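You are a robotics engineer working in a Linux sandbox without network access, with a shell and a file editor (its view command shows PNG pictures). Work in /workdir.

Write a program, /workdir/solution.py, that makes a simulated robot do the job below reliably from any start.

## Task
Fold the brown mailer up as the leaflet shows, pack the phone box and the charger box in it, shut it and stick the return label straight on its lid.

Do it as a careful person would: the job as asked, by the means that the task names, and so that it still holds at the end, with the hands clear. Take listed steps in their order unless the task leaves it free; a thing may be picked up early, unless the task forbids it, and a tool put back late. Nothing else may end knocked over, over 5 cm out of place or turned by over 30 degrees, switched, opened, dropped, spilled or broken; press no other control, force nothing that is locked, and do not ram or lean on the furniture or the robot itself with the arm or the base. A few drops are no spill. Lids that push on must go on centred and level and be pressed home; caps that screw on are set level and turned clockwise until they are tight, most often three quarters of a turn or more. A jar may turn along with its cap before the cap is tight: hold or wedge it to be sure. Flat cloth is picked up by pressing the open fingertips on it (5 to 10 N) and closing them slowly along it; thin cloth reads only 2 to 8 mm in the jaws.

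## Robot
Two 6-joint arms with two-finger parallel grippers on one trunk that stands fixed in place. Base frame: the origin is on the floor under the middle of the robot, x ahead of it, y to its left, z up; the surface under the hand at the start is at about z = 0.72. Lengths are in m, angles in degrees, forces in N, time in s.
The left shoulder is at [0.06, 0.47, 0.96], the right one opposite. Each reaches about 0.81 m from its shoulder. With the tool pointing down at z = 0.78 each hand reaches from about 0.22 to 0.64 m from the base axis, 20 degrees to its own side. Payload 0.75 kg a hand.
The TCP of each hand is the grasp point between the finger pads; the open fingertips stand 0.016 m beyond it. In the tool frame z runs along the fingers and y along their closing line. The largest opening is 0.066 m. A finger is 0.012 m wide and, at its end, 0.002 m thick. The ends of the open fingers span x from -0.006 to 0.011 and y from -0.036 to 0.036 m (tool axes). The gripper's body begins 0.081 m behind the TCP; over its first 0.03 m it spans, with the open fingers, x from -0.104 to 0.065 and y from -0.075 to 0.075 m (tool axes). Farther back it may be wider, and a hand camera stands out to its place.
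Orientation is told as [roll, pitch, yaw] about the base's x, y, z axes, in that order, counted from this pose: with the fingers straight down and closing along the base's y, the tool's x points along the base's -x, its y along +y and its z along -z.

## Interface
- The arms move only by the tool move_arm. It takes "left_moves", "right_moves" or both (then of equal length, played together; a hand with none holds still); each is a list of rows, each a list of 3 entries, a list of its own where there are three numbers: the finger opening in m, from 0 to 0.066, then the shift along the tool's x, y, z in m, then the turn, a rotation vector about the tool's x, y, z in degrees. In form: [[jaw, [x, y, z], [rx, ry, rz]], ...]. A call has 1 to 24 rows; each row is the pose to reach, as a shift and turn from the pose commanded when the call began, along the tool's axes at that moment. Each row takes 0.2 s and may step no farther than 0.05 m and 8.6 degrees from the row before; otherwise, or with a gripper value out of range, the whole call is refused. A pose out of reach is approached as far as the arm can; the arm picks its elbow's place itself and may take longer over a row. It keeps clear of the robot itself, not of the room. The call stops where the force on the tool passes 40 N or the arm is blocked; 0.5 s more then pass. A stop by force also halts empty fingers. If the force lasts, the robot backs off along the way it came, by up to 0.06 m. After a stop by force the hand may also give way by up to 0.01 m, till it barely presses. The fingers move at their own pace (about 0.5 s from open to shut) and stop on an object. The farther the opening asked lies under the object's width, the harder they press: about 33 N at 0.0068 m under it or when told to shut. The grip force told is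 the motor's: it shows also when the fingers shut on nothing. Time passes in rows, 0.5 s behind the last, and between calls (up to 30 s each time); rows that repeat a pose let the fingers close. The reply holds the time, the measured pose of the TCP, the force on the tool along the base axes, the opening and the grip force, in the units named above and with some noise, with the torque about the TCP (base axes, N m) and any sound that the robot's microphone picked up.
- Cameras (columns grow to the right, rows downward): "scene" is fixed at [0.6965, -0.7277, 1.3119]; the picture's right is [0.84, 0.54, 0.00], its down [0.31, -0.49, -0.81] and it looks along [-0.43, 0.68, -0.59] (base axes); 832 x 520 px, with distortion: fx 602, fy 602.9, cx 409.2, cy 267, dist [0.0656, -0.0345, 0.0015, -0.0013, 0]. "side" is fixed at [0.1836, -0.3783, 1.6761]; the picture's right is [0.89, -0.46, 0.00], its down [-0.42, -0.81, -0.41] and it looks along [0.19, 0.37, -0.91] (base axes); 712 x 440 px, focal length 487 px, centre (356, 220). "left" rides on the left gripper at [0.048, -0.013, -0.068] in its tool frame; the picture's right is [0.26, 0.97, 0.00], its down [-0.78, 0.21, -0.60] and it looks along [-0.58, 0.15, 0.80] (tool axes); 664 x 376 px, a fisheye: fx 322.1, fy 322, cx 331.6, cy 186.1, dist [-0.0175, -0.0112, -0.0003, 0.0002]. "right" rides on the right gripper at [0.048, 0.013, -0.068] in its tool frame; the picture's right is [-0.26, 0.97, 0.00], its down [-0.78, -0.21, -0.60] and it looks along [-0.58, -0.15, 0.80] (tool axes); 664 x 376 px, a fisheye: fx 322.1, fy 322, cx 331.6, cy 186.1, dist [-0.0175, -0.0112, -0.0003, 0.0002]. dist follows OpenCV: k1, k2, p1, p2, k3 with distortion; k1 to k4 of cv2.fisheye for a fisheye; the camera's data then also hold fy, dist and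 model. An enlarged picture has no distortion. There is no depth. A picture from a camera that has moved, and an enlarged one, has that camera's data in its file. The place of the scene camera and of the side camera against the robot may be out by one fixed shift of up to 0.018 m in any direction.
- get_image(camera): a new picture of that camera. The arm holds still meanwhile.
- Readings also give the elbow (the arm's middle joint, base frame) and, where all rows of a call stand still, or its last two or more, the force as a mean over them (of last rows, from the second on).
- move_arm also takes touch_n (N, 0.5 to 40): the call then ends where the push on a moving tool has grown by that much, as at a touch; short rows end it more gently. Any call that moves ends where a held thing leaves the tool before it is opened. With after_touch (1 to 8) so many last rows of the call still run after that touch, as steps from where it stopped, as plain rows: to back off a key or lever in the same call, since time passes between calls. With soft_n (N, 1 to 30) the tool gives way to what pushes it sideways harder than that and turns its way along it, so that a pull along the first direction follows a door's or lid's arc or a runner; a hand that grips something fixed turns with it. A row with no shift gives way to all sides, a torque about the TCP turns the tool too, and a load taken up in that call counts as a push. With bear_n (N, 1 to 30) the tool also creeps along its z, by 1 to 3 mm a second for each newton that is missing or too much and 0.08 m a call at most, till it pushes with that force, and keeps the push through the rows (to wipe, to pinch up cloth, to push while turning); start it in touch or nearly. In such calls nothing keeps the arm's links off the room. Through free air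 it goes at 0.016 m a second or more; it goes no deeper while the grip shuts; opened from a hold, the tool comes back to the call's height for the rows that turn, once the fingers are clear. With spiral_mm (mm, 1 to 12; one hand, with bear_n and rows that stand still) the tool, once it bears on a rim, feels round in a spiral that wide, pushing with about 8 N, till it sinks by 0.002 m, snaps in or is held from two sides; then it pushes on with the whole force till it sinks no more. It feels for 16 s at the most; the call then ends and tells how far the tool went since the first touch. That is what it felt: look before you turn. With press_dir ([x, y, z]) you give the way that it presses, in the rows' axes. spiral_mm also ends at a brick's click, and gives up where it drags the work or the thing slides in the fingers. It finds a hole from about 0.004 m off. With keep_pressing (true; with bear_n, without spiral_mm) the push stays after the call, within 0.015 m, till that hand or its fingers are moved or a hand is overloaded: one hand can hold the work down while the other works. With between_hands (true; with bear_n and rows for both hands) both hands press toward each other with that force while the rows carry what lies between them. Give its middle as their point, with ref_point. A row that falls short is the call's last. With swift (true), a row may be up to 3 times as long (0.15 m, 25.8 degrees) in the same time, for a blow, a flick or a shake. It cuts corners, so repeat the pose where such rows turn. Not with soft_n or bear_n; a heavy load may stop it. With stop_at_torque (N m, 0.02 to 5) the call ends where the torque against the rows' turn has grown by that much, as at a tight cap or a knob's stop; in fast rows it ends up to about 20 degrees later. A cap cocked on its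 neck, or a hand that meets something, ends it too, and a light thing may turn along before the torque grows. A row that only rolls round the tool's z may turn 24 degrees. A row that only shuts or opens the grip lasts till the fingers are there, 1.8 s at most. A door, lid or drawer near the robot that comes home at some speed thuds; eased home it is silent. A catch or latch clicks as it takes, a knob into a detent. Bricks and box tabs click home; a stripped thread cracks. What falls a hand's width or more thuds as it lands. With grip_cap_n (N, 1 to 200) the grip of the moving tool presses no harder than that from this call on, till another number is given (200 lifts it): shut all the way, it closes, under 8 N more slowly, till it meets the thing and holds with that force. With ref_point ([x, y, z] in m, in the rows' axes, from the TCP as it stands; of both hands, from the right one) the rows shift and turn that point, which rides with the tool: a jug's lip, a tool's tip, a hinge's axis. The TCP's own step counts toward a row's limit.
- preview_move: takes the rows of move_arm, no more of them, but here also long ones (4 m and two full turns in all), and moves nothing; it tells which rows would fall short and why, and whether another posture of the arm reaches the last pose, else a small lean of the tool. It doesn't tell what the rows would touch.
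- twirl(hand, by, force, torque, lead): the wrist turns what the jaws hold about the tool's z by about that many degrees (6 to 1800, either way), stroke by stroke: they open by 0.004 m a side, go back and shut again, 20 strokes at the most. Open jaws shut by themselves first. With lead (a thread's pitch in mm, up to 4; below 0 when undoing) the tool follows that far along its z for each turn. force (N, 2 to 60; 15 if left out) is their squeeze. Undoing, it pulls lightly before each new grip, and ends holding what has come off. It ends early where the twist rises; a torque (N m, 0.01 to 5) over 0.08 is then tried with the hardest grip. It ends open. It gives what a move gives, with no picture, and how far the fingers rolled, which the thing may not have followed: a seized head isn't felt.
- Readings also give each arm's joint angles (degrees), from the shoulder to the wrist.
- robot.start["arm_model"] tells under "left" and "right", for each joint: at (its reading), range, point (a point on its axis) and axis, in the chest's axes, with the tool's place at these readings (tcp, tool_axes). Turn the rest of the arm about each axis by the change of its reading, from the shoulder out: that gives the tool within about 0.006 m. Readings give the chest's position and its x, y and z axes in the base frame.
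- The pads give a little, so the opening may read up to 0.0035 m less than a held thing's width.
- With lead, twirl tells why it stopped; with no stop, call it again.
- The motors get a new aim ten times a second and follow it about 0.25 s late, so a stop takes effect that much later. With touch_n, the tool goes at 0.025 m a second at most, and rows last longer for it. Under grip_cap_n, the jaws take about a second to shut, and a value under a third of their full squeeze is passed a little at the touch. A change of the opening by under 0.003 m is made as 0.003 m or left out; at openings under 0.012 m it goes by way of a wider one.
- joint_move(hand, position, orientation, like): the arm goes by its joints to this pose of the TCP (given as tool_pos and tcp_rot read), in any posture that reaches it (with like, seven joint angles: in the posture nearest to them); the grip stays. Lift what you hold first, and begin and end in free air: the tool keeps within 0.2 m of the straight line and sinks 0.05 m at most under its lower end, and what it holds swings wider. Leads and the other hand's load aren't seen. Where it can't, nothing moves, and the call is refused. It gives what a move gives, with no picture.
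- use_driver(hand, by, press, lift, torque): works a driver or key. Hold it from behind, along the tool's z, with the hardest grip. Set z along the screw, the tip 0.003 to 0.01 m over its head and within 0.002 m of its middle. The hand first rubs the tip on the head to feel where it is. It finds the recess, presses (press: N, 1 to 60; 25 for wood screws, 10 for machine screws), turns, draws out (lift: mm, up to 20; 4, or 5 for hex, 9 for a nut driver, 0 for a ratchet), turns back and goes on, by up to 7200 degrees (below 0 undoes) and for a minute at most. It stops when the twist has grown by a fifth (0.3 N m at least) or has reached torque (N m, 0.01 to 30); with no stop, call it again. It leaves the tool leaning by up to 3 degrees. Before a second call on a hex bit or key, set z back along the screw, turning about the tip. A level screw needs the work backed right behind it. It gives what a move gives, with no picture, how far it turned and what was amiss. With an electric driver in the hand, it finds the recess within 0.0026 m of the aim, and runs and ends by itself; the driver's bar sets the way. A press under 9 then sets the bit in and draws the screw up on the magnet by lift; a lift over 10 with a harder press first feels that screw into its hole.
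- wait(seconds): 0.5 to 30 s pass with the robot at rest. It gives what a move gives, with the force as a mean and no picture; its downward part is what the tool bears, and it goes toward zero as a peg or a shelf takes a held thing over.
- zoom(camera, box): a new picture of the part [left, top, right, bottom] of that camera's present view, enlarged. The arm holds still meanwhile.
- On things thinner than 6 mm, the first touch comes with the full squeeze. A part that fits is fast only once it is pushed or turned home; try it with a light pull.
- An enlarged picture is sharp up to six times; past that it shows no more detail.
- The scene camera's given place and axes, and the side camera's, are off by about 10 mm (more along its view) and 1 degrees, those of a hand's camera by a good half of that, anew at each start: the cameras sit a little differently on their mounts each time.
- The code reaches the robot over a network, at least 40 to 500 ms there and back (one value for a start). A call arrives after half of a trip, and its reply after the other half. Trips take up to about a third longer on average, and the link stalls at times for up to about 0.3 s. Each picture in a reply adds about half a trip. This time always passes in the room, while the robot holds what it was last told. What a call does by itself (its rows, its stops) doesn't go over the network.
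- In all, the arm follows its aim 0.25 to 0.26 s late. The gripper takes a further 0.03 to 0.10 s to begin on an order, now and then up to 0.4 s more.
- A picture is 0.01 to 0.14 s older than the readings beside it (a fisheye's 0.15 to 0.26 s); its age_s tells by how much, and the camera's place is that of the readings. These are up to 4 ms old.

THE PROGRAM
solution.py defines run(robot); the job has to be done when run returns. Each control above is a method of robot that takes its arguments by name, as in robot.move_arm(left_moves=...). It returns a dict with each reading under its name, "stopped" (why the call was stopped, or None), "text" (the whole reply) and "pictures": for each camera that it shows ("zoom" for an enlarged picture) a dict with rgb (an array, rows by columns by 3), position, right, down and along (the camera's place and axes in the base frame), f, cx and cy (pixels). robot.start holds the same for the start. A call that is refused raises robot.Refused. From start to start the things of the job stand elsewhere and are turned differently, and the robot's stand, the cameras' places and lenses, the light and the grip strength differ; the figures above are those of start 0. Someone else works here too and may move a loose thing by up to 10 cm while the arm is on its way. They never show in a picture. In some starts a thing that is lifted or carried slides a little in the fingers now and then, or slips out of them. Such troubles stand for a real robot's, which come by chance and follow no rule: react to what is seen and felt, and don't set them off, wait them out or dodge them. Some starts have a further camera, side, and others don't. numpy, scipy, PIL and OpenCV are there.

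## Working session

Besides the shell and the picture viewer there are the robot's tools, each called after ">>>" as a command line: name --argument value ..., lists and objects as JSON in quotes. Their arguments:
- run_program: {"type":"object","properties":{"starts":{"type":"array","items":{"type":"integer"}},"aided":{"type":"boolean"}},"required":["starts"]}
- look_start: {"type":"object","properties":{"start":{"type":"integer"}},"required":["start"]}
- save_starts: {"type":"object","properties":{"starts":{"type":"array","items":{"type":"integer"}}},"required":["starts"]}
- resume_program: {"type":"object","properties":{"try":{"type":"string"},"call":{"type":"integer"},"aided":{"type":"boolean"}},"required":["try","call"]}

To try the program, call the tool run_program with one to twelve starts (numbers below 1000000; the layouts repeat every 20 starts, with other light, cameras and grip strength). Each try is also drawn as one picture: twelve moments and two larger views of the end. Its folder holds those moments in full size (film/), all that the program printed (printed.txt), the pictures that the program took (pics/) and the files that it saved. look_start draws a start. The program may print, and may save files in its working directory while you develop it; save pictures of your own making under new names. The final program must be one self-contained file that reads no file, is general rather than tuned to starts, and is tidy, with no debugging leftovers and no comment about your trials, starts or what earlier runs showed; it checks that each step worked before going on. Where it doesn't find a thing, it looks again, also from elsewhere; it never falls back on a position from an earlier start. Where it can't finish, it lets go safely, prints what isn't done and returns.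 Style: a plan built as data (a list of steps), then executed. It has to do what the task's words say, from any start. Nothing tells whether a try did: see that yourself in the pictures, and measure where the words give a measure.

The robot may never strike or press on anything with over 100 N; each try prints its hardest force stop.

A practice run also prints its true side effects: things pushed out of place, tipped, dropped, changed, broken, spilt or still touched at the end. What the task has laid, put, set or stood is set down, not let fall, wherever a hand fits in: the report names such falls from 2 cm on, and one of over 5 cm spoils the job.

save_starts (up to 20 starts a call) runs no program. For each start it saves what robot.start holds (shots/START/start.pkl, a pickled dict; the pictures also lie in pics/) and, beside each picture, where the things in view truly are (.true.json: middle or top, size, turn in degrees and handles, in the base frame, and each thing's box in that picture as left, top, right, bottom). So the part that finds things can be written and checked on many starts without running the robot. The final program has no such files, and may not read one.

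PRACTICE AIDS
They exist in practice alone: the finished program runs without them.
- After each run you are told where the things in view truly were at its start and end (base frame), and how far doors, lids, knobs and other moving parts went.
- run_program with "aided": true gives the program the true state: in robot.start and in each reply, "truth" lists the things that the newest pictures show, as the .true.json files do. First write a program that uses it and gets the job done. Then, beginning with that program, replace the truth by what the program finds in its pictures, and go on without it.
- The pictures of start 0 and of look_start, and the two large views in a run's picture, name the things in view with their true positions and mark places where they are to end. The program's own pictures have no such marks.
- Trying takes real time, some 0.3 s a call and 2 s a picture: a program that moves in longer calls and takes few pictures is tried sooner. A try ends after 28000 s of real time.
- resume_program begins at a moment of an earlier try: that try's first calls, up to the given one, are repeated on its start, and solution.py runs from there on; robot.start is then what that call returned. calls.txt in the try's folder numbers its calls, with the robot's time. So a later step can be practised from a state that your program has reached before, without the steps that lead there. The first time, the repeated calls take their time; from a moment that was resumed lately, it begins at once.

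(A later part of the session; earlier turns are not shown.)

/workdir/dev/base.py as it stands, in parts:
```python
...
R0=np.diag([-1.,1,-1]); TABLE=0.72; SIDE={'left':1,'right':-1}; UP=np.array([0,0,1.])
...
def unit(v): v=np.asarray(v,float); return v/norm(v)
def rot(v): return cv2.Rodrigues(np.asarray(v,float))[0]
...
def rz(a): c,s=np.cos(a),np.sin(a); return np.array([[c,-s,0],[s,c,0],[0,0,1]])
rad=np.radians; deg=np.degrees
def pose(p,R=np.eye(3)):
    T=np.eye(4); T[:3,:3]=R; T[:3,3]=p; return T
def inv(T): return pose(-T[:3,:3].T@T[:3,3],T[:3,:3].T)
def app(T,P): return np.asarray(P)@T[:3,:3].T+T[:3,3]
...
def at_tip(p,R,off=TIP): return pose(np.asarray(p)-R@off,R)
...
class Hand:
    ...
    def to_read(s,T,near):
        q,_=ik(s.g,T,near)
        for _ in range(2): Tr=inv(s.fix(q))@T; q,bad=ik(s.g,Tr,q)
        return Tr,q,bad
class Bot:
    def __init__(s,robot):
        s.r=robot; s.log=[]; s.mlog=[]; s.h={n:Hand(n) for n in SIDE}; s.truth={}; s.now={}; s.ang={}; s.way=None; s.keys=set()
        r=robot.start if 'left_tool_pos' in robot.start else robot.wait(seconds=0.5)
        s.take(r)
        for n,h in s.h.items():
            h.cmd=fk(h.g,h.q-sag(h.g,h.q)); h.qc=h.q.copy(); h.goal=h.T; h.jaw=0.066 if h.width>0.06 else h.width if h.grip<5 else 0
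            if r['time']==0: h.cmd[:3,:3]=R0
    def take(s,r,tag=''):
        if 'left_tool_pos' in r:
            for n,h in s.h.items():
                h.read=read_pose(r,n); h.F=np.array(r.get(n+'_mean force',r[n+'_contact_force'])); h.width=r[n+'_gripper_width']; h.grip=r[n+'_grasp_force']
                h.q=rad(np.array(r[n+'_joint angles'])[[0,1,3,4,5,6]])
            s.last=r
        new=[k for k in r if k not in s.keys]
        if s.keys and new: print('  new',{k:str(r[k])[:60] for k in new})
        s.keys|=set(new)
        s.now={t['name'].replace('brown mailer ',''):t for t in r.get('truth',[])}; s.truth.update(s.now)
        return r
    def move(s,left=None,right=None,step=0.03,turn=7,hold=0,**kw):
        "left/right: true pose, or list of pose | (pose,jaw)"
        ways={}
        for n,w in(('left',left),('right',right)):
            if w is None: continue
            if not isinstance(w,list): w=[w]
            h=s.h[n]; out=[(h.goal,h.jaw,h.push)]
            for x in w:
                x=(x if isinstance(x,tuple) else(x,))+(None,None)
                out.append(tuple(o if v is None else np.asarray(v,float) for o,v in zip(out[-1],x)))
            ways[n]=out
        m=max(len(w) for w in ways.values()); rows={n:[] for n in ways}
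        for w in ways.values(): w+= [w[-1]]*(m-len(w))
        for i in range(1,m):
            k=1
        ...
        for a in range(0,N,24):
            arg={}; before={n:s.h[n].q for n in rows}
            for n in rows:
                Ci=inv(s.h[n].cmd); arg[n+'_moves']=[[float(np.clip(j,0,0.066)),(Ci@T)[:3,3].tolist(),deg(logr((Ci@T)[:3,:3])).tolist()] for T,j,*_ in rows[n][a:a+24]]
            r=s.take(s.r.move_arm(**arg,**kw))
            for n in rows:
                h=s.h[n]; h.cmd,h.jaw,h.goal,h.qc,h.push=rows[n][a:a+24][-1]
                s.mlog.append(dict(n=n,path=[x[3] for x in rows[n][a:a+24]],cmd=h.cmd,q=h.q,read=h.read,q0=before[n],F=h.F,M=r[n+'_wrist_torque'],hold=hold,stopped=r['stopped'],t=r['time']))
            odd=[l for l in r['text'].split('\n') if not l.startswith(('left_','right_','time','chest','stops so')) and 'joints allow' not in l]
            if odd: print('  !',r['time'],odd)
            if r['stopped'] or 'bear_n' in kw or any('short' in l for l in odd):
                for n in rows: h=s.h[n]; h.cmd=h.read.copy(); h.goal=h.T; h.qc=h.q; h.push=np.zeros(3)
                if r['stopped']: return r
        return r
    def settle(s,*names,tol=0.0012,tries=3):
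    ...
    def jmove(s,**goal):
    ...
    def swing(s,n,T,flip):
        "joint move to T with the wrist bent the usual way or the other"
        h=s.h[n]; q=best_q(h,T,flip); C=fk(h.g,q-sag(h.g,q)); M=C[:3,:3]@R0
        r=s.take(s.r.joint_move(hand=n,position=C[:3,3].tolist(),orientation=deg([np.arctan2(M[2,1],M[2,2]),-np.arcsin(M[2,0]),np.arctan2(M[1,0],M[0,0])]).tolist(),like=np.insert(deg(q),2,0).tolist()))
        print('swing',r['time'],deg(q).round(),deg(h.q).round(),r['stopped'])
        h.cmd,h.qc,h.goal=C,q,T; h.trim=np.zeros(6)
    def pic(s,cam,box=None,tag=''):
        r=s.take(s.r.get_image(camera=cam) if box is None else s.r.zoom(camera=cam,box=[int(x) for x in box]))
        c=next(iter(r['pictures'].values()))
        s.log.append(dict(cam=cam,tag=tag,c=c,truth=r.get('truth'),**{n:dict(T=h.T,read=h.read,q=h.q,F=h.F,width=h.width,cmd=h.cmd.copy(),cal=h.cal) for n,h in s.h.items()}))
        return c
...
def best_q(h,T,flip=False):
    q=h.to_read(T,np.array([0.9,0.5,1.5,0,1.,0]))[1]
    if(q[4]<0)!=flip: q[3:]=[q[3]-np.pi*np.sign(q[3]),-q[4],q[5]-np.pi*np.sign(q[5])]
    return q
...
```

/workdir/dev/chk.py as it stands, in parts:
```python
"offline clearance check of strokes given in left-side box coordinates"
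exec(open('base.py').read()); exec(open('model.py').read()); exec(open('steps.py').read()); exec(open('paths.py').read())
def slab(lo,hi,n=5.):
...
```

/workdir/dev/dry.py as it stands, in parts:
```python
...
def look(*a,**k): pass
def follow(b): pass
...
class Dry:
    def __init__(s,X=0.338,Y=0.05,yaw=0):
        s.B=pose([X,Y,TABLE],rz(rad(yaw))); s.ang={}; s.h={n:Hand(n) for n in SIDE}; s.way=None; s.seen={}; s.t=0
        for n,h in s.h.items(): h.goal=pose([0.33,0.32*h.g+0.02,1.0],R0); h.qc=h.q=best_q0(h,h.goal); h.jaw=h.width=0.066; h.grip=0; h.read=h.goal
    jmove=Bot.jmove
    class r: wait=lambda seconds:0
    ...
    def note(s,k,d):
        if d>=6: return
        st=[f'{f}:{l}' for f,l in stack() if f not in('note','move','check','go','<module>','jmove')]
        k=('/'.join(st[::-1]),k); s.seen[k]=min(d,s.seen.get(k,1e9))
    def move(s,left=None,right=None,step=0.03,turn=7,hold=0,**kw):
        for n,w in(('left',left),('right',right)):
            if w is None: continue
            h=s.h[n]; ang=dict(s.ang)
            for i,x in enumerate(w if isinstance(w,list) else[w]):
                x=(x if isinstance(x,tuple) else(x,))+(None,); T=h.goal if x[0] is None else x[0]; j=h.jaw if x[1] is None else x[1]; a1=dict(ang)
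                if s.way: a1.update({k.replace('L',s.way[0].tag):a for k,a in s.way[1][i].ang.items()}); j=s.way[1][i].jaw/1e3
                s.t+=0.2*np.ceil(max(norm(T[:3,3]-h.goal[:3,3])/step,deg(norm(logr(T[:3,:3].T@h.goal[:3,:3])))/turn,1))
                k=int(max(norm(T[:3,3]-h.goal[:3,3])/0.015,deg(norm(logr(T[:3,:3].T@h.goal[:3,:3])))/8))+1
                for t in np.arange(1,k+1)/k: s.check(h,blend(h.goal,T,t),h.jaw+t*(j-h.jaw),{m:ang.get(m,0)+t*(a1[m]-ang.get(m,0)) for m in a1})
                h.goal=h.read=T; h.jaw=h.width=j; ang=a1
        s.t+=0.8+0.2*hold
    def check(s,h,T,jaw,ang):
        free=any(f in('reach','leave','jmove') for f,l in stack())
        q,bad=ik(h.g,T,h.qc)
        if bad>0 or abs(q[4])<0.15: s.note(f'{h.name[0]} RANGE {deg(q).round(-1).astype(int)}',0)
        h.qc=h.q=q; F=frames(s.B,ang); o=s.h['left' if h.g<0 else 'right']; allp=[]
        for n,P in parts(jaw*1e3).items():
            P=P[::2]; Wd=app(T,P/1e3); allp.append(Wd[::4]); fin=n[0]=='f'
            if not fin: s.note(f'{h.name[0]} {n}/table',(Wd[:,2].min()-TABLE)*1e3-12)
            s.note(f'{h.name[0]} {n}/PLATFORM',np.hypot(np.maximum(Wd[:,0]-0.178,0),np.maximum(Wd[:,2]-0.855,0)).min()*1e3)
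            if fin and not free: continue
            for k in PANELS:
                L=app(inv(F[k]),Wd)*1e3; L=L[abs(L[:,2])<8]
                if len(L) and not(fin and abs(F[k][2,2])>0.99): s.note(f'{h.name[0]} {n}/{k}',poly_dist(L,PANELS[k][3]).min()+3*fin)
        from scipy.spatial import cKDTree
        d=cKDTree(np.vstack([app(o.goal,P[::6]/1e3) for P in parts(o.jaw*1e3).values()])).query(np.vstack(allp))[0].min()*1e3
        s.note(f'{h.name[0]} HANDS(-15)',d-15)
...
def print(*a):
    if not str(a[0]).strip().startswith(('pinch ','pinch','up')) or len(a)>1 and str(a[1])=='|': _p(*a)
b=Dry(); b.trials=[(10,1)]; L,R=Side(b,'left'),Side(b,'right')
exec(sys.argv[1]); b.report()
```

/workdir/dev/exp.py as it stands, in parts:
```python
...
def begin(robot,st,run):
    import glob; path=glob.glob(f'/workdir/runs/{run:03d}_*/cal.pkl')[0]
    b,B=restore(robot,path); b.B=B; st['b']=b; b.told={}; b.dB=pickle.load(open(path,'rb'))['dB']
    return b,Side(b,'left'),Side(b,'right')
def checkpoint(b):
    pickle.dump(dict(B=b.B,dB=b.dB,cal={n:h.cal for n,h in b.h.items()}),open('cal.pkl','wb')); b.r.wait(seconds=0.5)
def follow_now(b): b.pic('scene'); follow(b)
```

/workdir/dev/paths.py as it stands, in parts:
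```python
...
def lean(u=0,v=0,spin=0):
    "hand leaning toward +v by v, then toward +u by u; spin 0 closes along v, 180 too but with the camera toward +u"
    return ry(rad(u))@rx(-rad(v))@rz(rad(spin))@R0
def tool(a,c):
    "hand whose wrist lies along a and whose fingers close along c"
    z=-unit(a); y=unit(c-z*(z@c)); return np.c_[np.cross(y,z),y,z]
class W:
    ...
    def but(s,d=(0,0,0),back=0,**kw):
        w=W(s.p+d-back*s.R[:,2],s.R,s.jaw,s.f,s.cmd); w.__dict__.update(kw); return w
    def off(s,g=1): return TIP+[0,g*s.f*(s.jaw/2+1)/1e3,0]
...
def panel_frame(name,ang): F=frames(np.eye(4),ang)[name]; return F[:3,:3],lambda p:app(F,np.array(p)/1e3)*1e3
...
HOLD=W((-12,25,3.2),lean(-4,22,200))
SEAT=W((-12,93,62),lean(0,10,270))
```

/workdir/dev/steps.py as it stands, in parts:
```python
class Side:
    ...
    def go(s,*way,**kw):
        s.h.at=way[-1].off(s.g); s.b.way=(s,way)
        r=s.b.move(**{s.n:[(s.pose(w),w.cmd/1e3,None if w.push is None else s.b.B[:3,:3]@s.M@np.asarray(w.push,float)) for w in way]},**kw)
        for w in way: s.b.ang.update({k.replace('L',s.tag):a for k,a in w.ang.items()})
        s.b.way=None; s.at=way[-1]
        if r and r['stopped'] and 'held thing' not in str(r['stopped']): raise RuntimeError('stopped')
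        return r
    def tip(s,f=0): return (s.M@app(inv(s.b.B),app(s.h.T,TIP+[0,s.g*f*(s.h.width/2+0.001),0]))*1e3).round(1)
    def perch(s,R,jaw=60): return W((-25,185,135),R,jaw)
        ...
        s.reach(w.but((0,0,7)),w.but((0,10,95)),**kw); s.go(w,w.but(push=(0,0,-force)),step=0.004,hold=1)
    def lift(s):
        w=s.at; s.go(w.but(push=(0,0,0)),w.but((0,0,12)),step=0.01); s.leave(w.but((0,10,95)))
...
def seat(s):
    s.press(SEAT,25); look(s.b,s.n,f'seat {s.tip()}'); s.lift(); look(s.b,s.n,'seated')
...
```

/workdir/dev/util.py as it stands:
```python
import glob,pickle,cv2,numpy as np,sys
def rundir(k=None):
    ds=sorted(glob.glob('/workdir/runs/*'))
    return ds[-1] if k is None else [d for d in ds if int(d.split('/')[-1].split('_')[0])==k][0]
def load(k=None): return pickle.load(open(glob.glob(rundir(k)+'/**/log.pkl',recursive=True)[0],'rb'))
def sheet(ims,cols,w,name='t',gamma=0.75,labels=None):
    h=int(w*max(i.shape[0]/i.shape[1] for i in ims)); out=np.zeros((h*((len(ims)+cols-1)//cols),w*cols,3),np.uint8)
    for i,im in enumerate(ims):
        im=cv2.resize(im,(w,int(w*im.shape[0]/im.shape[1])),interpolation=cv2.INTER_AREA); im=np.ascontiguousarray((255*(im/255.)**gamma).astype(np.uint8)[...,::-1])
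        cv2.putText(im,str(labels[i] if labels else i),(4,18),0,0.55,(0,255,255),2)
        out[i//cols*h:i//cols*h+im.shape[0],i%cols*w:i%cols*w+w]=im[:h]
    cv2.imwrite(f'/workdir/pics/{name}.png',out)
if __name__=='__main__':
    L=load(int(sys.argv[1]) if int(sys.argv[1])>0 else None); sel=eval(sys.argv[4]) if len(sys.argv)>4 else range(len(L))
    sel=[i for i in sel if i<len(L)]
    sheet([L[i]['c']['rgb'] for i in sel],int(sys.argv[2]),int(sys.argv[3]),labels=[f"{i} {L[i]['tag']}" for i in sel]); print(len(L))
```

View /workdir/pics/t.png

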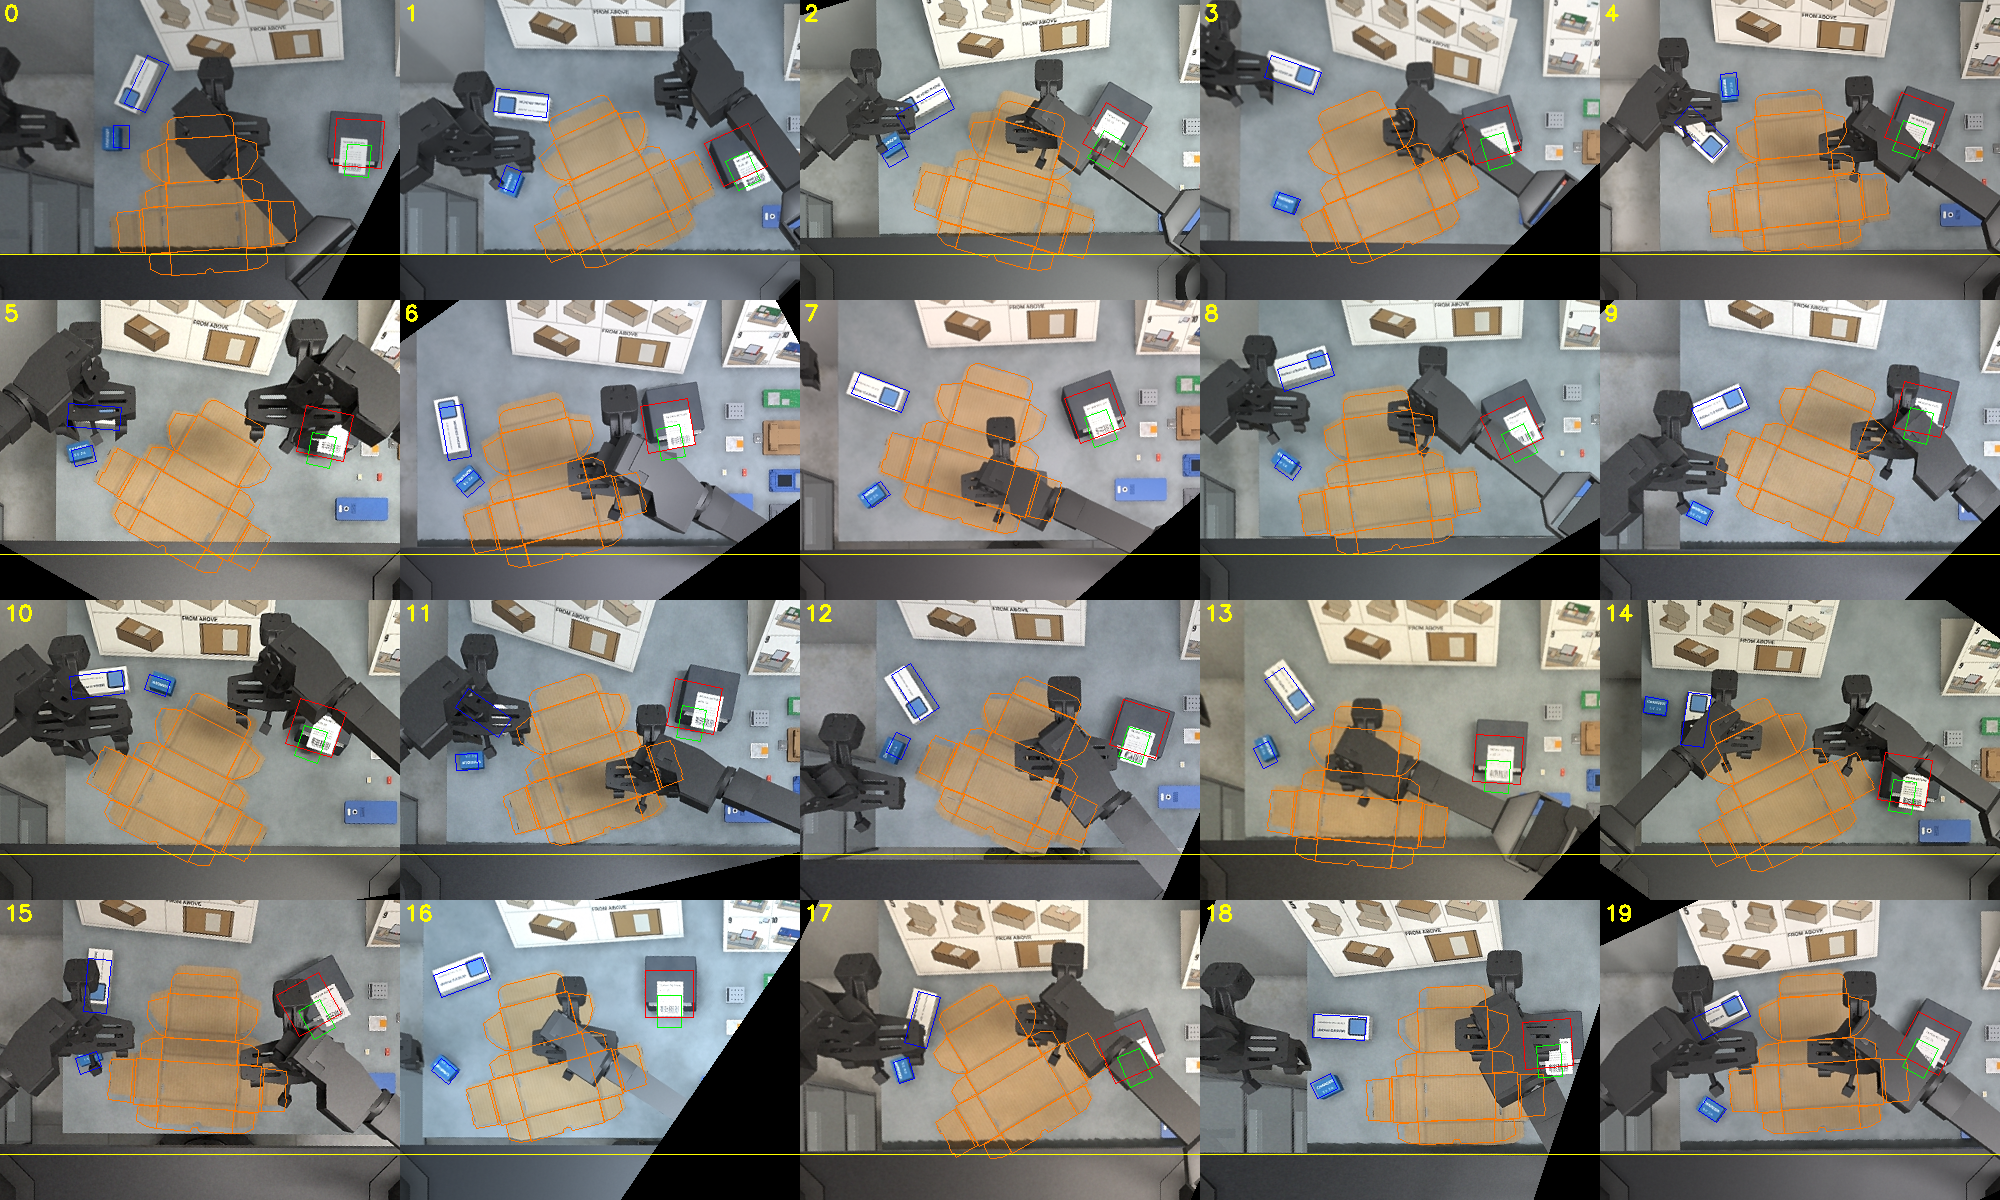

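```bash
cd /workdir/dev; python3 - <<'E'
s=open('base.py').read()
s=s.replace("""        new=[k for k in r if k not in s.keys]
        if s.keys and new: print('  new',{k:str(r[k])[:60] for k in new})
        s.keys|=set(new)
""","""        if r.get('heard'): s.heard.append(r['heard']); print('  heard',r['time'],r['heard'])
""").replace("s.keys=set()","s.heard=[]").replace("'chest','stops so'","'chest','stops so','heard'").replace("        print('swing',r['time'],deg(q).round(),deg(h.q).round(),r['stopped'])\n","")
open('base.py','w').write(s)
s=open('paths.py').read()
s=s.replace("SEAT=W((-12,93,62),lean(0,10,270))","""SEAT=W((-24,89.5,62),lean(-6,3,270))
def wing_grip(phi,w,jaw=3,cmd=0,beta=8,back=88):
    "the hand on the wing from above, the lid shut by phi and the wing bent by w"
    ang=dict(back=back,lid=phi,wingL=w); R,loc=panel_frame('wingL',ang)
    return W(loc((115.3+80,87.2+28,0)),R@tool((np.cos(rad(beta)),np.sin(rad(beta)),0),UP),jaw,0,cmd,**ang)""")
open('paths.py','w').write(s)
E
cat >> steps.py <<'E'
def both(L,R,*way,**kw):
    b=L.b
    for s in(L,R): s.h.at=way[-1].off(s.g); s.at=way[-1]
    b.way=(L,way); r=b.move(**{s.n:[(s.pose(w),w.cmd/1e3,None if w.push is None else b.B[:3,:3]@s.M@np.asarray(w.push,float)) for w in way] for s in(L,R)},**kw); b.way=None
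    for w in way: b.ang.update({k.replace('L',t):a for k,a in w.ang.items() for t in'LR'})
    return r
def pick(s,p,yaw,across):
    b=s.b; h=s.h; v=np.r_[p[:2]-[0.06,0.47*s.g],0]; az=np.arctan2(v[1],v[0]); yaw=az+(yaw-az+np.pi/2)%np.pi-np.pi/2
    for tilt in range(0,24,2):
        R=rot(np.cross(unit(v),UP)*rad(tilt))@rz(yaw)@R0; T=at_tip([p[0],p[1],TABLE+0.004+0.033*abs(R[2,1])],R); up=pose(0.11*UP-0.02*unit(v))@T
        if all(h.to_read(X,best_q(h,X))[2]==0 and best_q(h,X)[2]>0.45 for X in(T,up)): break
    if h.qc[4]<0: b.swing(s.n,s.pose(s.perch(R0)),False)
    b.jmove(**{s.n:(up,0.066)}); b.move(**{s.n:pose(0.03*UP)@T},step=0.02,hold=1); b.settle(s.n); b.move(**{s.n:T},step=0.008,hold=1); b.settle(s.n)
    b.move(**{s.n:(None,0)},hold=4); print('grip',tilt,h.width,h.grip); b.move(**{s.n:up},step=0.015,hold=1); print('held',h.width,h.grip); h.trim=np.zeros(6)
def put(s,w,jaw):
    b=s.b; b.jmove(**{s.n:s.pose(w.but(back=100,d=(0,0,5)))}); s.go(w.but(back=55),step=0.015,hold=1); b.settle(s.n); s.go(w.but(back=6),step=0.008,hold=1); b.settle(s.n); s.go(w,step=0.003,hold=1); look(b,s.n,f'down {s.tip()}')
    o=w.but(jaw=jaw,cmd=jaw); s.go(o,hold=3); s.go(o.but(back=60),step=0.01); s.go(o.but(back=110),step=0.02); s.h.trim=np.zeros(6); look(b,s.n,'put')
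def wings(L,R,phi=55):
    b=L.b; w=wing_grip(0,0,50,50)
    b.jmove(**{s.n:(s.pose(w.but((0,25,0),back=90)),0.05) for s in(L,R)}); both(L,R,w.but(back=30),w,step=0.015,hold=1); b.settle('left','right')
    both(L,R,wing_grip(0,0),hold=5); print(L.h.width,R.h.width); look(b,'scene','gripped')
    both(L,R,*[wing_grip(0,a) for a in range(16,97,16)],step=0.008,turn=6,hold=1); look(b,'scene','folded')
    both(L,R,*[wing_grip(a,96) for a in np.linspace(0,phi,6)[1:]],step=0.008,turn=4,hold=2); look(b,'scene','leant')
    w=wing_grip(phi,93,16,16); both(L,R,w,hold=3); both(L,R,w.but(back=30),step=0.01); both(L,R,w.but((0,30,50),back=40),step=0.02); look(b,'scene','free')
    for s in(L,R): s.h.trim=np.zeros(6)
    b.jmove(**{s.n:s.pose(s.perch(R0)) for s in(L,R)})
E
python3 - <<'E'
s=open('/workdir/dev/dry.py').read()
s=s.replace("a1.update({k.replace('L',s.way[0].tag):a for k,a in s.way[1][i].ang.items()})","a1.update({k.replace('L','LR'[h.g<0]):a for k,a in s.way[1][i].ang.items()})")
s=s.replace("""        for n,w in(('left',left),('right',right)):
            if w is None: continue
            h=s.h[n]; ang=dict(s.ang)
""","""        if isinstance(left,list) and isinstance(right,list) and len(left)>1:
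            way=s.way; a0=dict(s.ang)
            for i in range(max(len(left),len(right))):
                if way: s.way=(way[0],way[1][i:i+1])
                s.move(left[min(i,len(left)-1)],right[min(i,len(right)-1)],step,turn); s.t-=0.8
                if way: s.ang.update({k.replace('L',t):a for k,a in way[1][i].ang.items() for t in'LR'})
            return
        for n,w in(('left',left),('right',right)):
            if w is None: continue
            h=s.h[n]; ang=dict(s.ang)
""")
s+="""
"""
s=s.replace("b=Dry();","TRAY=dict(front=89,back=88,**{k+t:90 for k in('front_ear','back_ear','outer','top','inner') for t in'LR'})\nb=Dry();")
open('/workdir/dev/dry.py','w').write(s)
E
python3 dry.py "
b.ang.update(TRAY); seat(R); b.report()
pick(L,np.array([0.606,0.345]),rad(110),58); put(L,W((8,0,12),lean(-12,0,270),58,0,0),64);b.report()
pick(L,np.array([0.371,0.387]),rad(49),40); put(L,W((-3,0,27),lean(-5,0,270),40,0,0),48); L.leave(L.at); b.report()
wings(L,R)"
```

```text
-- t 14
grip 0 0 0
held 0 0
put:94 | l rail/tuck -9, l f-/tuck -6, l motor/tuck 0, l d405/tuck -6, l f-/lid -6, l eye/tuck 2, l f+/lid -6, l f+/tuck -6, l HANDS(-15) -14
put:95 | l HANDS(-15) -13
-- t 41
grip 0 0 0
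held 0 0
pick:91 | l HANDS(-15) -14, l f+/tuck -6, l rail/tuck 3, l f+/lid -6, l f+/wingL -6
put:94 | l f+/tuck -6, l HANDS(-15) -13
put:95 | l HANDS(-15) -13
leave:22 | l HANDS(-15) -13
-- t 79
0.003 0.003
wings:100/both:82 | l RANGE [ 40  20 100   0  50 180] 0, r RANGE [ 50  30  80   0  60 180] 0, r RANGE [ 50  30  80   0  60 190] 0, l RANGE [ 50  20 100   0  50 190] 0, l RANGE [ 50  20 100   0  50 200] 0, r RANGE [ 50  30  80   0  60 200] 0, r RANGE [ 50  30  80   0  60 210] 0, r eye/tuck 4, l RANGE [ 50  20 100   0  60 210] 0, l RANGE [ 50  20 100   0  60 220] 0, r RANGE [ 60  40  70   0  70 220] 0, r RANGE [ 60  40  70   0  70 230] 0, l RANGE [ 50  20 100   0  60 230] 0, l RANGE [ 50  20  90 -10  60 230] 0, l RANGE [ 50  20  90 -10  60 240] 0, r RANGE [ 60  40  70 -10  70 240] 0
wings:101/both:82 | l RANGE [ 50  20 100 -10  50 250] 0, l RANGE [ 60  20 100 -20  50 250] 0, r RANGE [ 60  40  70 -10  70 250] 0, r eye/tuck 3, r RANGE [ 60  30  80 -20  60 260] 0, l RANGE [ 60  20 110 -30  50 260] 0, l RANGE [ 60  20 110 -40  40 270] 0, r RANGE [ 70  30  90 -30  60 270] 0, l RANGE [ 70  20 110 -50  40 290] 0, l RANGE [ 70  20 120 -60  40 300] 0, l d405/PLATFORM 0, r RANGE [ 70  30  90 -40  50 280] 0, r RANGE [ 70  30  90 -50  50 290] 0, r d405/PLATFORM 0, l RANGE [ 70  20 120 -70  50 310] 0, l RANGE [ 70  30 120 -70  50 320] 0, r RANGE [ 80  40  90 -60  50 300] 0, r RANGE [ 80  40 100 -60  60 310] 0, l RANGE [ 80  30 120 -80  50 330] 0, l RANGE [ 80  30 120 -90  60 340] 0, l motor/PLATFORM 0, r RANGE [ 80  40 100 -70  60 310] 0, r RANGE [ 80  40 100 -80  60 320] 0, r motor/PLATFORM 0
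wings:102/both:82 | l RANGE [ 80  30 120 -90  60 330] 0, l motor/PLATFORM 0, l d405/PLATFORM 0, r RANGE [ 80  40 100 -80  60 320] 0, r motor/PLATFORM 0, r d405/PLATFORM 0, r eye/tuck 4, l RANGE [ 80  30 120 -80  60 330] 0, l rail/PLATFORM 0, r RANGE [ 80  40 100 -70  60 320] 0, r RANGE [ 80  40 100 -70  70 320] 0, r rail/PLATFORM 0, l RANGE [ 80  20 130 -80  60 330] 0, r RANGE [ 90  40 100 -70  70 320] 0, r RANGE [ 90  30 100 -70  70 320] 0, r RANGE [ 90  30 110 -70  70 310] 0
wings:104 | l RANGE [ 80  20 130 -80  60 320] 0, l d405/PLATFORM 0, r RANGE [ 90  30 110 -70  70 310] 0, r d405/PLATFORM 0, l RANGE [ 80  20 130 -70  60 320] 0, r RANGE [ 80  30 110 -70  70 300] 0, l RANGE [ 80  20 130 -70  60 310] 0, l RANGE [ 80  20 130 -70  60 300] 0, r RANGE [ 80  30 110 -60  70 290] 0, l RANGE [ 80  20 130 -70  60 290] 0, r RANGE [ 80  30 110 -60  70 280] 0, l RANGE [ 80  20 130 -70  60 280] 0, l RANGE [ 80  20 130 -60  60 280] 0, r RANGE [ 80  30 110 -60  70 270] 0, l RANGE [ 80  20 130 -60  60 270] 0, r RANGE [ 80  30 110 -60  70 260] 0, l RANGE [ 80  20 130 -60  60 260] 0, l RANGE [ 70  20 130 -60  60 260] 0, r RANGE [ 80  30 100 -50  70 250] 0, l RANGE [ 70  10 130 -60  60 250] 0, r RANGE [ 80  30 100 -50  70 240] 0, l RANGE [ 70  10 130 -60  60 240] 0, l RANGE [ 70  10 130 -50  60 240] 0, r RANGE [ 80  30 100 -50  60 230] 0, l RANGE [ 70  10 130 -50  60 230] 0, r RANGE [ 70  30 100 -50  60 230] 0, l RANGE [ 70  10 130 -50  60 220] 0, r RANGE [ 70  30 100 -50  60 220] 0, r RANGE [ 70  30 100 -40  60 220] 0, l RANGE [ 70  10 130 -50  60 210] 0, r RANGE [ 70  30 100 -40  60 210] 0, l RANGE [ 70  10 120 -50  60 210] 0, l RANGE [ 70  10 120 -40  60 200] 0, r RANGE [ 70  30 100 -40  60 200] 0, l RANGE [ 60  10 120 -40  60 190] 0, r RANGE [ 70  30 100 -40  60 190] 0, l RANGE [ 60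  10 120 -40  60 180] 0, r RANGE [ 70  20 100 -40  60 180] 0, r RANGE [ 70  20 100 -30  60 180] 0
-- t 139
```

```bash
cd /workdir/dev; python3 - <<'E'
s=open('paths.py').read()
s=s.replace("np.sin(rad(beta)),0),UP),jaw,0,cmd","np.sin(rad(beta)),0),-UP),jaw,0,cmd")
s+="PARK=W((-30,270,190),R0,60)\n"
open('paths.py','w').write(s)
s=open('steps.py').read()
s=s.replace("b=s.b; b.jmove(**{s.n:s.pose(w.but(back=100,d=(0,0,5)))}); s.go(w.but(back=55)","b=s.b; b.jmove(**{s.n:s.pose(w.but(p=np.array([-30,215,110.])))}); s.go(w.but(p=np.array([-20,0,110.])),w.but(back=65)")
s=s.replace("s.go(o.but(back=110),step=0.02);","s.go(o.but(p=np.array([-20,0,110.])),o.but(p=np.array([-30,215,110.])),step=0.03);")
s=s.replace("    def lift(s):","    def park(s): s.b.jmove(**{s.n:s.pose(PARK)}) if s.h.qc[4]>0 else s.b.swing(s.n,s.pose(PARK),False)\n    def lift(s):")
open('steps.py','w').write(s)
s=open('dry.py').read()
s=s.replace("if bad>0 or abs(q[4])<0.15: s.note(f'{h.name[0]} RANGE {deg(q).round(-1).astype(int)}',0)","if(bad>0 or abs(q[4])<0.15)and not h.bad: s.note(f'{h.name[0]} RANGE {deg(q).round(-1).astype(int)}',0)\n        h.bad=bad>0 or abs(q[4])<0.15")
s=s.replace("h.grip=0;","h.grip=0; h.bad=False;").replace("('pinch ','pinch','up')","('pinch ','pinch','up','grip','held','0.0')")
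open('dry.py','w').write(s)
E
python3 dry.py "
b.ang.update(TRAY); seat(R); R.park(); b.report()
pick(L,np.array([0.606,0.345]),rad(110),58); put(L,W((8,0,12),lean(-12,0,270),58,0,0),64);b.report()
pick(L,np.array([0.371,0.387]),rad(49),40); put(L,W((-3,0,27),lean(-5,0,270),40,0,0),48); b.report()
wings(L,R)"
```

```text
-- t 18
-- t 49
-- t 90
wings:102/both:83 | l motor/PLATFORM 0, r motor/PLATFORM 0
wings:103/both:83 | l motor/PLATFORM 0, r motor/PLATFORM 0, l eye/PLATFORM 0, r eye/PLATFORM 0
-- t 130
```

```bash
cd /workdir/dev; sed -i 's/def wings(L,R,phi=55)/def wings(L,R,phi=45)/' steps.py; python3 dry.py "
b.ang.update(TRAY); wings(L,R)"
cat > e8.py <<'E'
@guard
def run(robot,st):
    b,L,R=begin(robot,st,47); b.cams=robot.start.get('pictures'); follow_now(b); P={n:b.truth[n] for n in('phone box','charger box')}
    seat(R); R.park(); follow_now(b)
    t=P['phone box']; pick(L,np.array(t['centre']),rad(t['yaw']),58); put(L,W((8,0,12),lean(-12,0,270),58,0,0),64); follow_now(b); print(app(inv(b.B),b.truth['phone box']['centre']),b.truth['phone box'])
    t=P['charger box']; pick(L,np.array(t['centre']),rad(t['yaw']),40); put(L,W((-3,0,27),lean(-5,0,270),40,0,0),48); b.pic('side'); follow(b); print(app(inv(b.B),b.truth['charger box']['centre']))
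    checkpoint(b)
    wings(L,R); look(b,'side','end'); checkpoint(b)
E
./mk.sh base.py model.py calib.py exp.py paths.py steps.py e8.py
```

```text
wings:103/both:83 | l eye/PLATFORM 0, r eye/PLATFORM 0
-- t 37
```

>>> resume_program --try "047_start16" --call 333 --aided true

```text
start 16: the program ran to its end; ended at 882 s after 83 calls; force stops 0; side effects: phone box was let fall 4 cm into its place; charger box was let fall 2 cm into its place; picture: runs/048_start16/film.png
truly, at the start (base frame, m): brown mailer middle [0.332, 0.109, 0.721], turned -75.0 degrees; phone box middle [0.606, 0.345, 0.729], turned 110.0 degrees; brown mailer inside top [0.336, 0.11, 0.723], turned -75.0 degrees; charger box middle [0.371, 0.387, 0.729], turned 49.0 degrees; return label middle [0.522, -0.174, 0.795], turned -90.0 degrees; brown mailer right outer wall middle [0.364, -0.015, 0.721], turned to -0.0 degrees (shut 90.0, open 0.0); brown mailer right wall top middle [0.373, -0.046, 0.721], turned to 0.0 degrees (shut 90.0, open 0.0); brown mailer right inner wall middle [0.381, -0.078, 0.721], turned to 0.0 degrees (shut 90.0, open 0.0); brown mailer right front ear middle [0.28, -0.028, 0.721], turned to -0.0 degrees (shut 90.0, open 0.0); brown mailer right back ear middle [0.444, 0.015, 0.721], turned to 0.0 degrees (shut 90.0, open 0.0); brown mailer front wall middle [0.249, 0.088, 0.721], turned to 0.0 degrees (shut 90.0, open 0.0); brown mailer left inner wall middle [0.283, 0.296, 0.721], turned to 0.0 degrees (shut 90.0, open 0.0); brown mailer back wall middle [0.415, 0.131, 0.721], turned to -0.0 degrees (shut 90.0, open 0.0); brown mailer left wall top middle [0.291, 0.265, 0.721], turned to 0.0 degrees (shut 90.0, open 0.0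); brown mailer left outer wall middle [0.3, 0.233, 0.721], turned to -0.0 degrees (shut 90.0, open 0.0); brown mailer left back ear middle [0.384, 0.247, 0.721], turned to 0.0 degrees (shut 90.0, open 0.0)
truly, at the end (base frame, m): brown mailer middle [0.362, 0.044, 0.721], turned -88.0 degrees; phone box middle [0.598, 0.348, 0.729], turned 113.0 degrees; brown mailer inside top [0.366, 0.044, 0.723], turned -88.0 degrees; charger box middle [0.357, 0.043, 0.732], turned -88.0 degrees; return label middle [0.488, -0.178, 0.751], turned -90.0 degrees; brown mailer right lid wing middle [0.386, -0.054, 0.827], turned to 54.4 degrees (shut 90.0, open 0.0); brown mailer left lid wing middle [0.376, 0.14, 0.827], turned to 68.6 degrees (shut 90.0, open 0.0); brown mailer left wall top middle [0.358, 0.139, 0.781], turned to 80.8 degrees (shut 90.0, open 0.0); brown mailer right wall top middle [0.366, -0.051, 0.78], turned to 93.4 degrees (shut 90.0, open 0.0); brown mailer right outer wall middle [0.366, -0.054, 0.751], turned to 89.5 degrees (shut 90.0, open 0.0); brown mailer left outer wall middle [0.358, 0.143, 0.751], turned to 89.6 degrees (shut 90.0, open 0.0); brown mailer right front ear middle [0.334, -0.052, 0.75], turned to 89.5 degrees (shut 90.0, open 0.0); brown mailer left front ear middle [0.327, 0.138, 0.75], turned to 89.5 degrees (shut 90.0, open 0.0); brown mailer right inner wall middle [0.366, -0.047, 0.751], turned to 85.9 degrees (shut 90.0, open 0.0); brown mailer left inner wall middle [0.359, 0.136, 0.753], turned to 98.4 degrees (shut 90.0, open 0.0); brown mailer right back ear middle [0.397, -0.05, 0.749], turned to 89.5 degrees (shut 90.0, open 0.0)
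truly, parts that move: brown mailer right outer wall turns from 90 (shut) to 0 (open) degrees: -0 at the start, -0 to 89.9 on the way, 89.5 at the end; brown mailer right wall top turns from 90 (shut) to 0 (open) degrees: 0 at the start, -0.2 to 98.2 on the way, 93.4 at the end; brown mailer right inner wall turns from 90 (shut) to 0 (open) degrees: 0 at the start, 0 to 107.3 on the way, 85.9 at the end; brown mailer right front ear turns from 90 (shut) to 0 (open) degrees: -0 at the start, -0 to 91.6 on the way, 89.5 at the end; brown mailer right back ear turns from 90 (shut) to 0 (open) degrees: 0 at the start, 0 to 92.3 on the way, 89.5 at the end; brown mailer front wall turns from 90 (shut) to 0 (open) degrees: 0 at the start, 0 to 89.5 on the way, 89.3 at the end; brown mailer left inner wall turns from 90 (shut) to 0 (open) degrees: 0 at the start, 0 to 99.7 on the way, 98.4 at the end; brown mailer back wall turns from 90 (shut) to 0 (open) degrees: -0 at the start, -0 to 89.2 on the way, 89 at the end
  heard 730.6 click, click
seat [-23.7  90.6  60.5] topR=94 front_earR=90 innerR=86 outerR=90 back_earR=90 front=89 back=89 topL=80 | moved [-0.  0.] -1.0
seated outerL=90 front_earL=90 innerL=99 | moved [-0.1 -2. ] -1.0
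grip 0 0.0573 32.7
  ! 759.1 ['stopped in row 7 (left hand): the held thing left the tool; the commanded pose is now the measured one']
held 0.0 26.1
down [ 8.6 -1.6 15.2]  | moved [ 5.  -0.2] -0.0
put  | moved [-7.9  3.3] 1.0
[0.2625 0.2882 0.0079] {'name': 'phone box', 'centre': [0.598, 0.348, 0.729], 'size': [0.132, 0.058, 0.018], 'yaw': 113.0, 'tilt': 0, 'foot_top_z': [0.72, 0.738]}
grip 0 0.0389 32.7
held 0.0389 33.5
down [-1.7 -3.3 30.7]  | moved [ 2.  -0.1] 0.0
put  | moved [ 4.  -0.2] 0.0
[-0.0045 -0.0043  0.0109]
0.0019 0.0019
gripped back_earL=90 | moved [ 1.  -0.1] 0.0
folded wingL=95 wingR=95 | moved [ 2.  -0.1] 0.0
leant lid=41 | moved [5.  0.7] 0.0
free wingL=69 wingR=54 lid=18 | moved [5.1 1.7] -1.0
end  | moved [5.1 1.7] -1.0
```

```bash
cd /workdir/dev; python3 util.py 48 3 660 "[2,4,5,9,11,12,13,14,15]"; tail -2 ../runs/048_start16/calls.txt; python3 - <<'E'
import pickle,numpy as np
M=pickle.load(open('/workdir/runs/048_start16/mlog.pkl','rb'))
for m in M:
    if 745<m['t']<762: print(m['t'],m['n'],m['read'][:3,3].round(4),m['F'],m['stopped'])
E
```

```text
15
415 879.9 s get_image
416 881.4 s wait
745.4 left [0.5883 0.3461 0.8482] [-9.4  2.6 -0.3] None
747.5 left [0.6081 0.3414 0.7697] [-9.1  2.5  0.8] None
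748.7 left [0.6096 0.3377 0.7675] [-9.5  2.6  1.6] None
750.5 left [0.6125 0.3356 0.741 ] [-2.5  0.8  2.6] None
751.8 left [0.6084 0.3358 0.7356] [ 5.9 -2.6  4.9] None
753.0 left [0.6091 0.3383 0.7358] [-1.8  0.4  1. ] None
754.2 left [0.6092 0.3384 0.7357] [10.1 -1.3 -2.4] None
756.3 left [0.6084 0.3386 0.7362] [ 7.9  -1.63 -0.6 ] None
759.1 left [0.5921 0.3425 0.8288] [-1.4  1.3 -1.1] stopped in row 7 (left hand): the held thing left the tool; the commanded pose is now the measured one
```

View /workdir/pics/t.png

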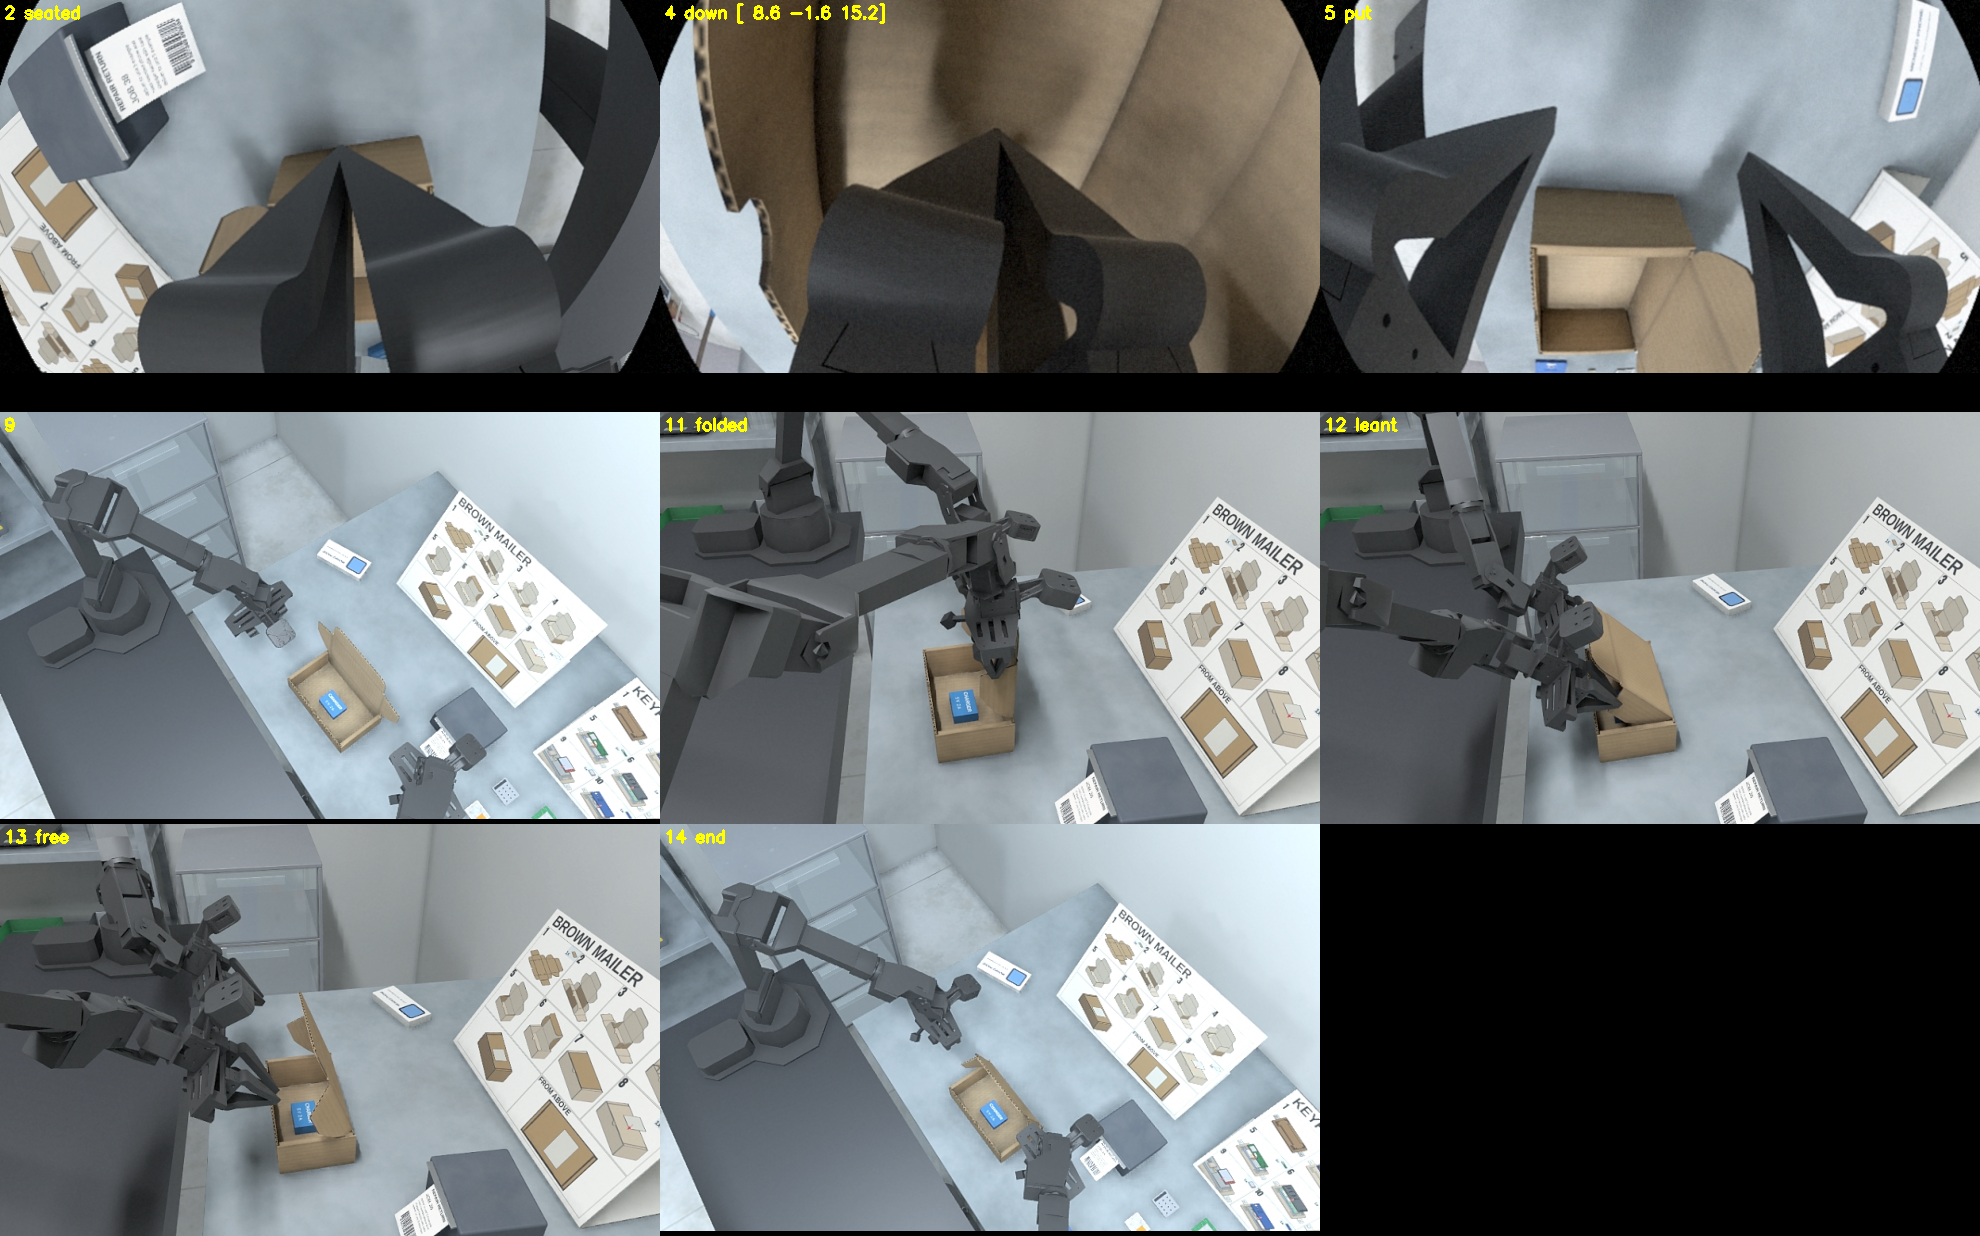

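```bash
cd /workdir/dev; cat >> paths.py <<'E'
def on_lid(phi,R,r=88,v=45,back=89): ang=dict(back=back,lid=phi); return W(panel_frame('lid',ang)[1]((115.3+r,v,-2.5)),R,**ang)
def on_tuck(phi,t,R,s=42,v=25,back=89): ang=dict(back=back,lid=phi,tuck=t); return W(panel_frame('tuck',ang)[1]((225.1+s,v,-2.5)),R,**ang)
E
python3 - <<'E'
s=open('/workdir/dev/steps.py').read()
s=s[:s.index("    w=wing_grip(phi,93,16,16)")]
s+='''    w=wing_grip(phi,93,16,16); Rl=lean(8,28,270)
    def off(s): s.go(w,hold=2); s.go(w.but(back=25),step=0.01); s.go(w.but((0,25,50),back=25),step=0.02); s.h.trim=np.zeros(6)
    off(L); L.go(on_lid(phi,Rl).but((5,70,60),ang={}),on_lid(phi,Rl).but((15,0,15),ang={}),step=0.02,hold=1); L.go(on_lid(phi,Rl),step=0.006,hold=1); off(R)
    L.go(on_lid(55,Rl),step=0.006,hold=1); look(b,'scene','lid held')
def shut(L,R):
    b=L.b; Rl=lean(8,28,270)
    way=[on_tuck(p,t,lean(u,20,270)) for p,t,u in((55,0,0),(60,18,-3),(62,38,-8),(61,60,-15),(58,85,-25),(55,105,-32),(54,120,-36))]
    R.go(way[0].but((0,70,50)),way[0].but((0,0,15)),step=0.02,hold=1); b.settle('right')
    for w in way: R.go(w,step=0.005,turn=4,hold=1); look(b,'right',f'{w.ang["tuck"]} {R.tip()}')
    L.go(on_lid(63,Rl),on_lid(72,Rl),step=0.005,hold=1); look(b,'right','in')
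    R.go(R.at.but((-20,0,8),ang={}),step=0.008); R.go(R.at.but((0,70,50)),step=0.02); look(b,'scene','off'); R.park()
    L.go(on_lid(80,Rl),on_lid(89,Rl),step=0.005,hold=1); look(b,'scene','down'); L.go(L.at.but(push=(0,0,-15)),hold=3); look(b,'scene',f'pressed {L.tip()}'); L.lift(); look(b,'scene','left')
'''
open('/workdir/dev/steps.py','w').write(s)
E
python3 dry.py "
b.ang.update(TRAY); wings(L,R); shut(L,R)"
```

```text
wings:105/off:104 | l eye/PLATFORM 1, r eye/PLATFORM 0
shut:113 | r rail/PLATFORM 0
-- t 77
```

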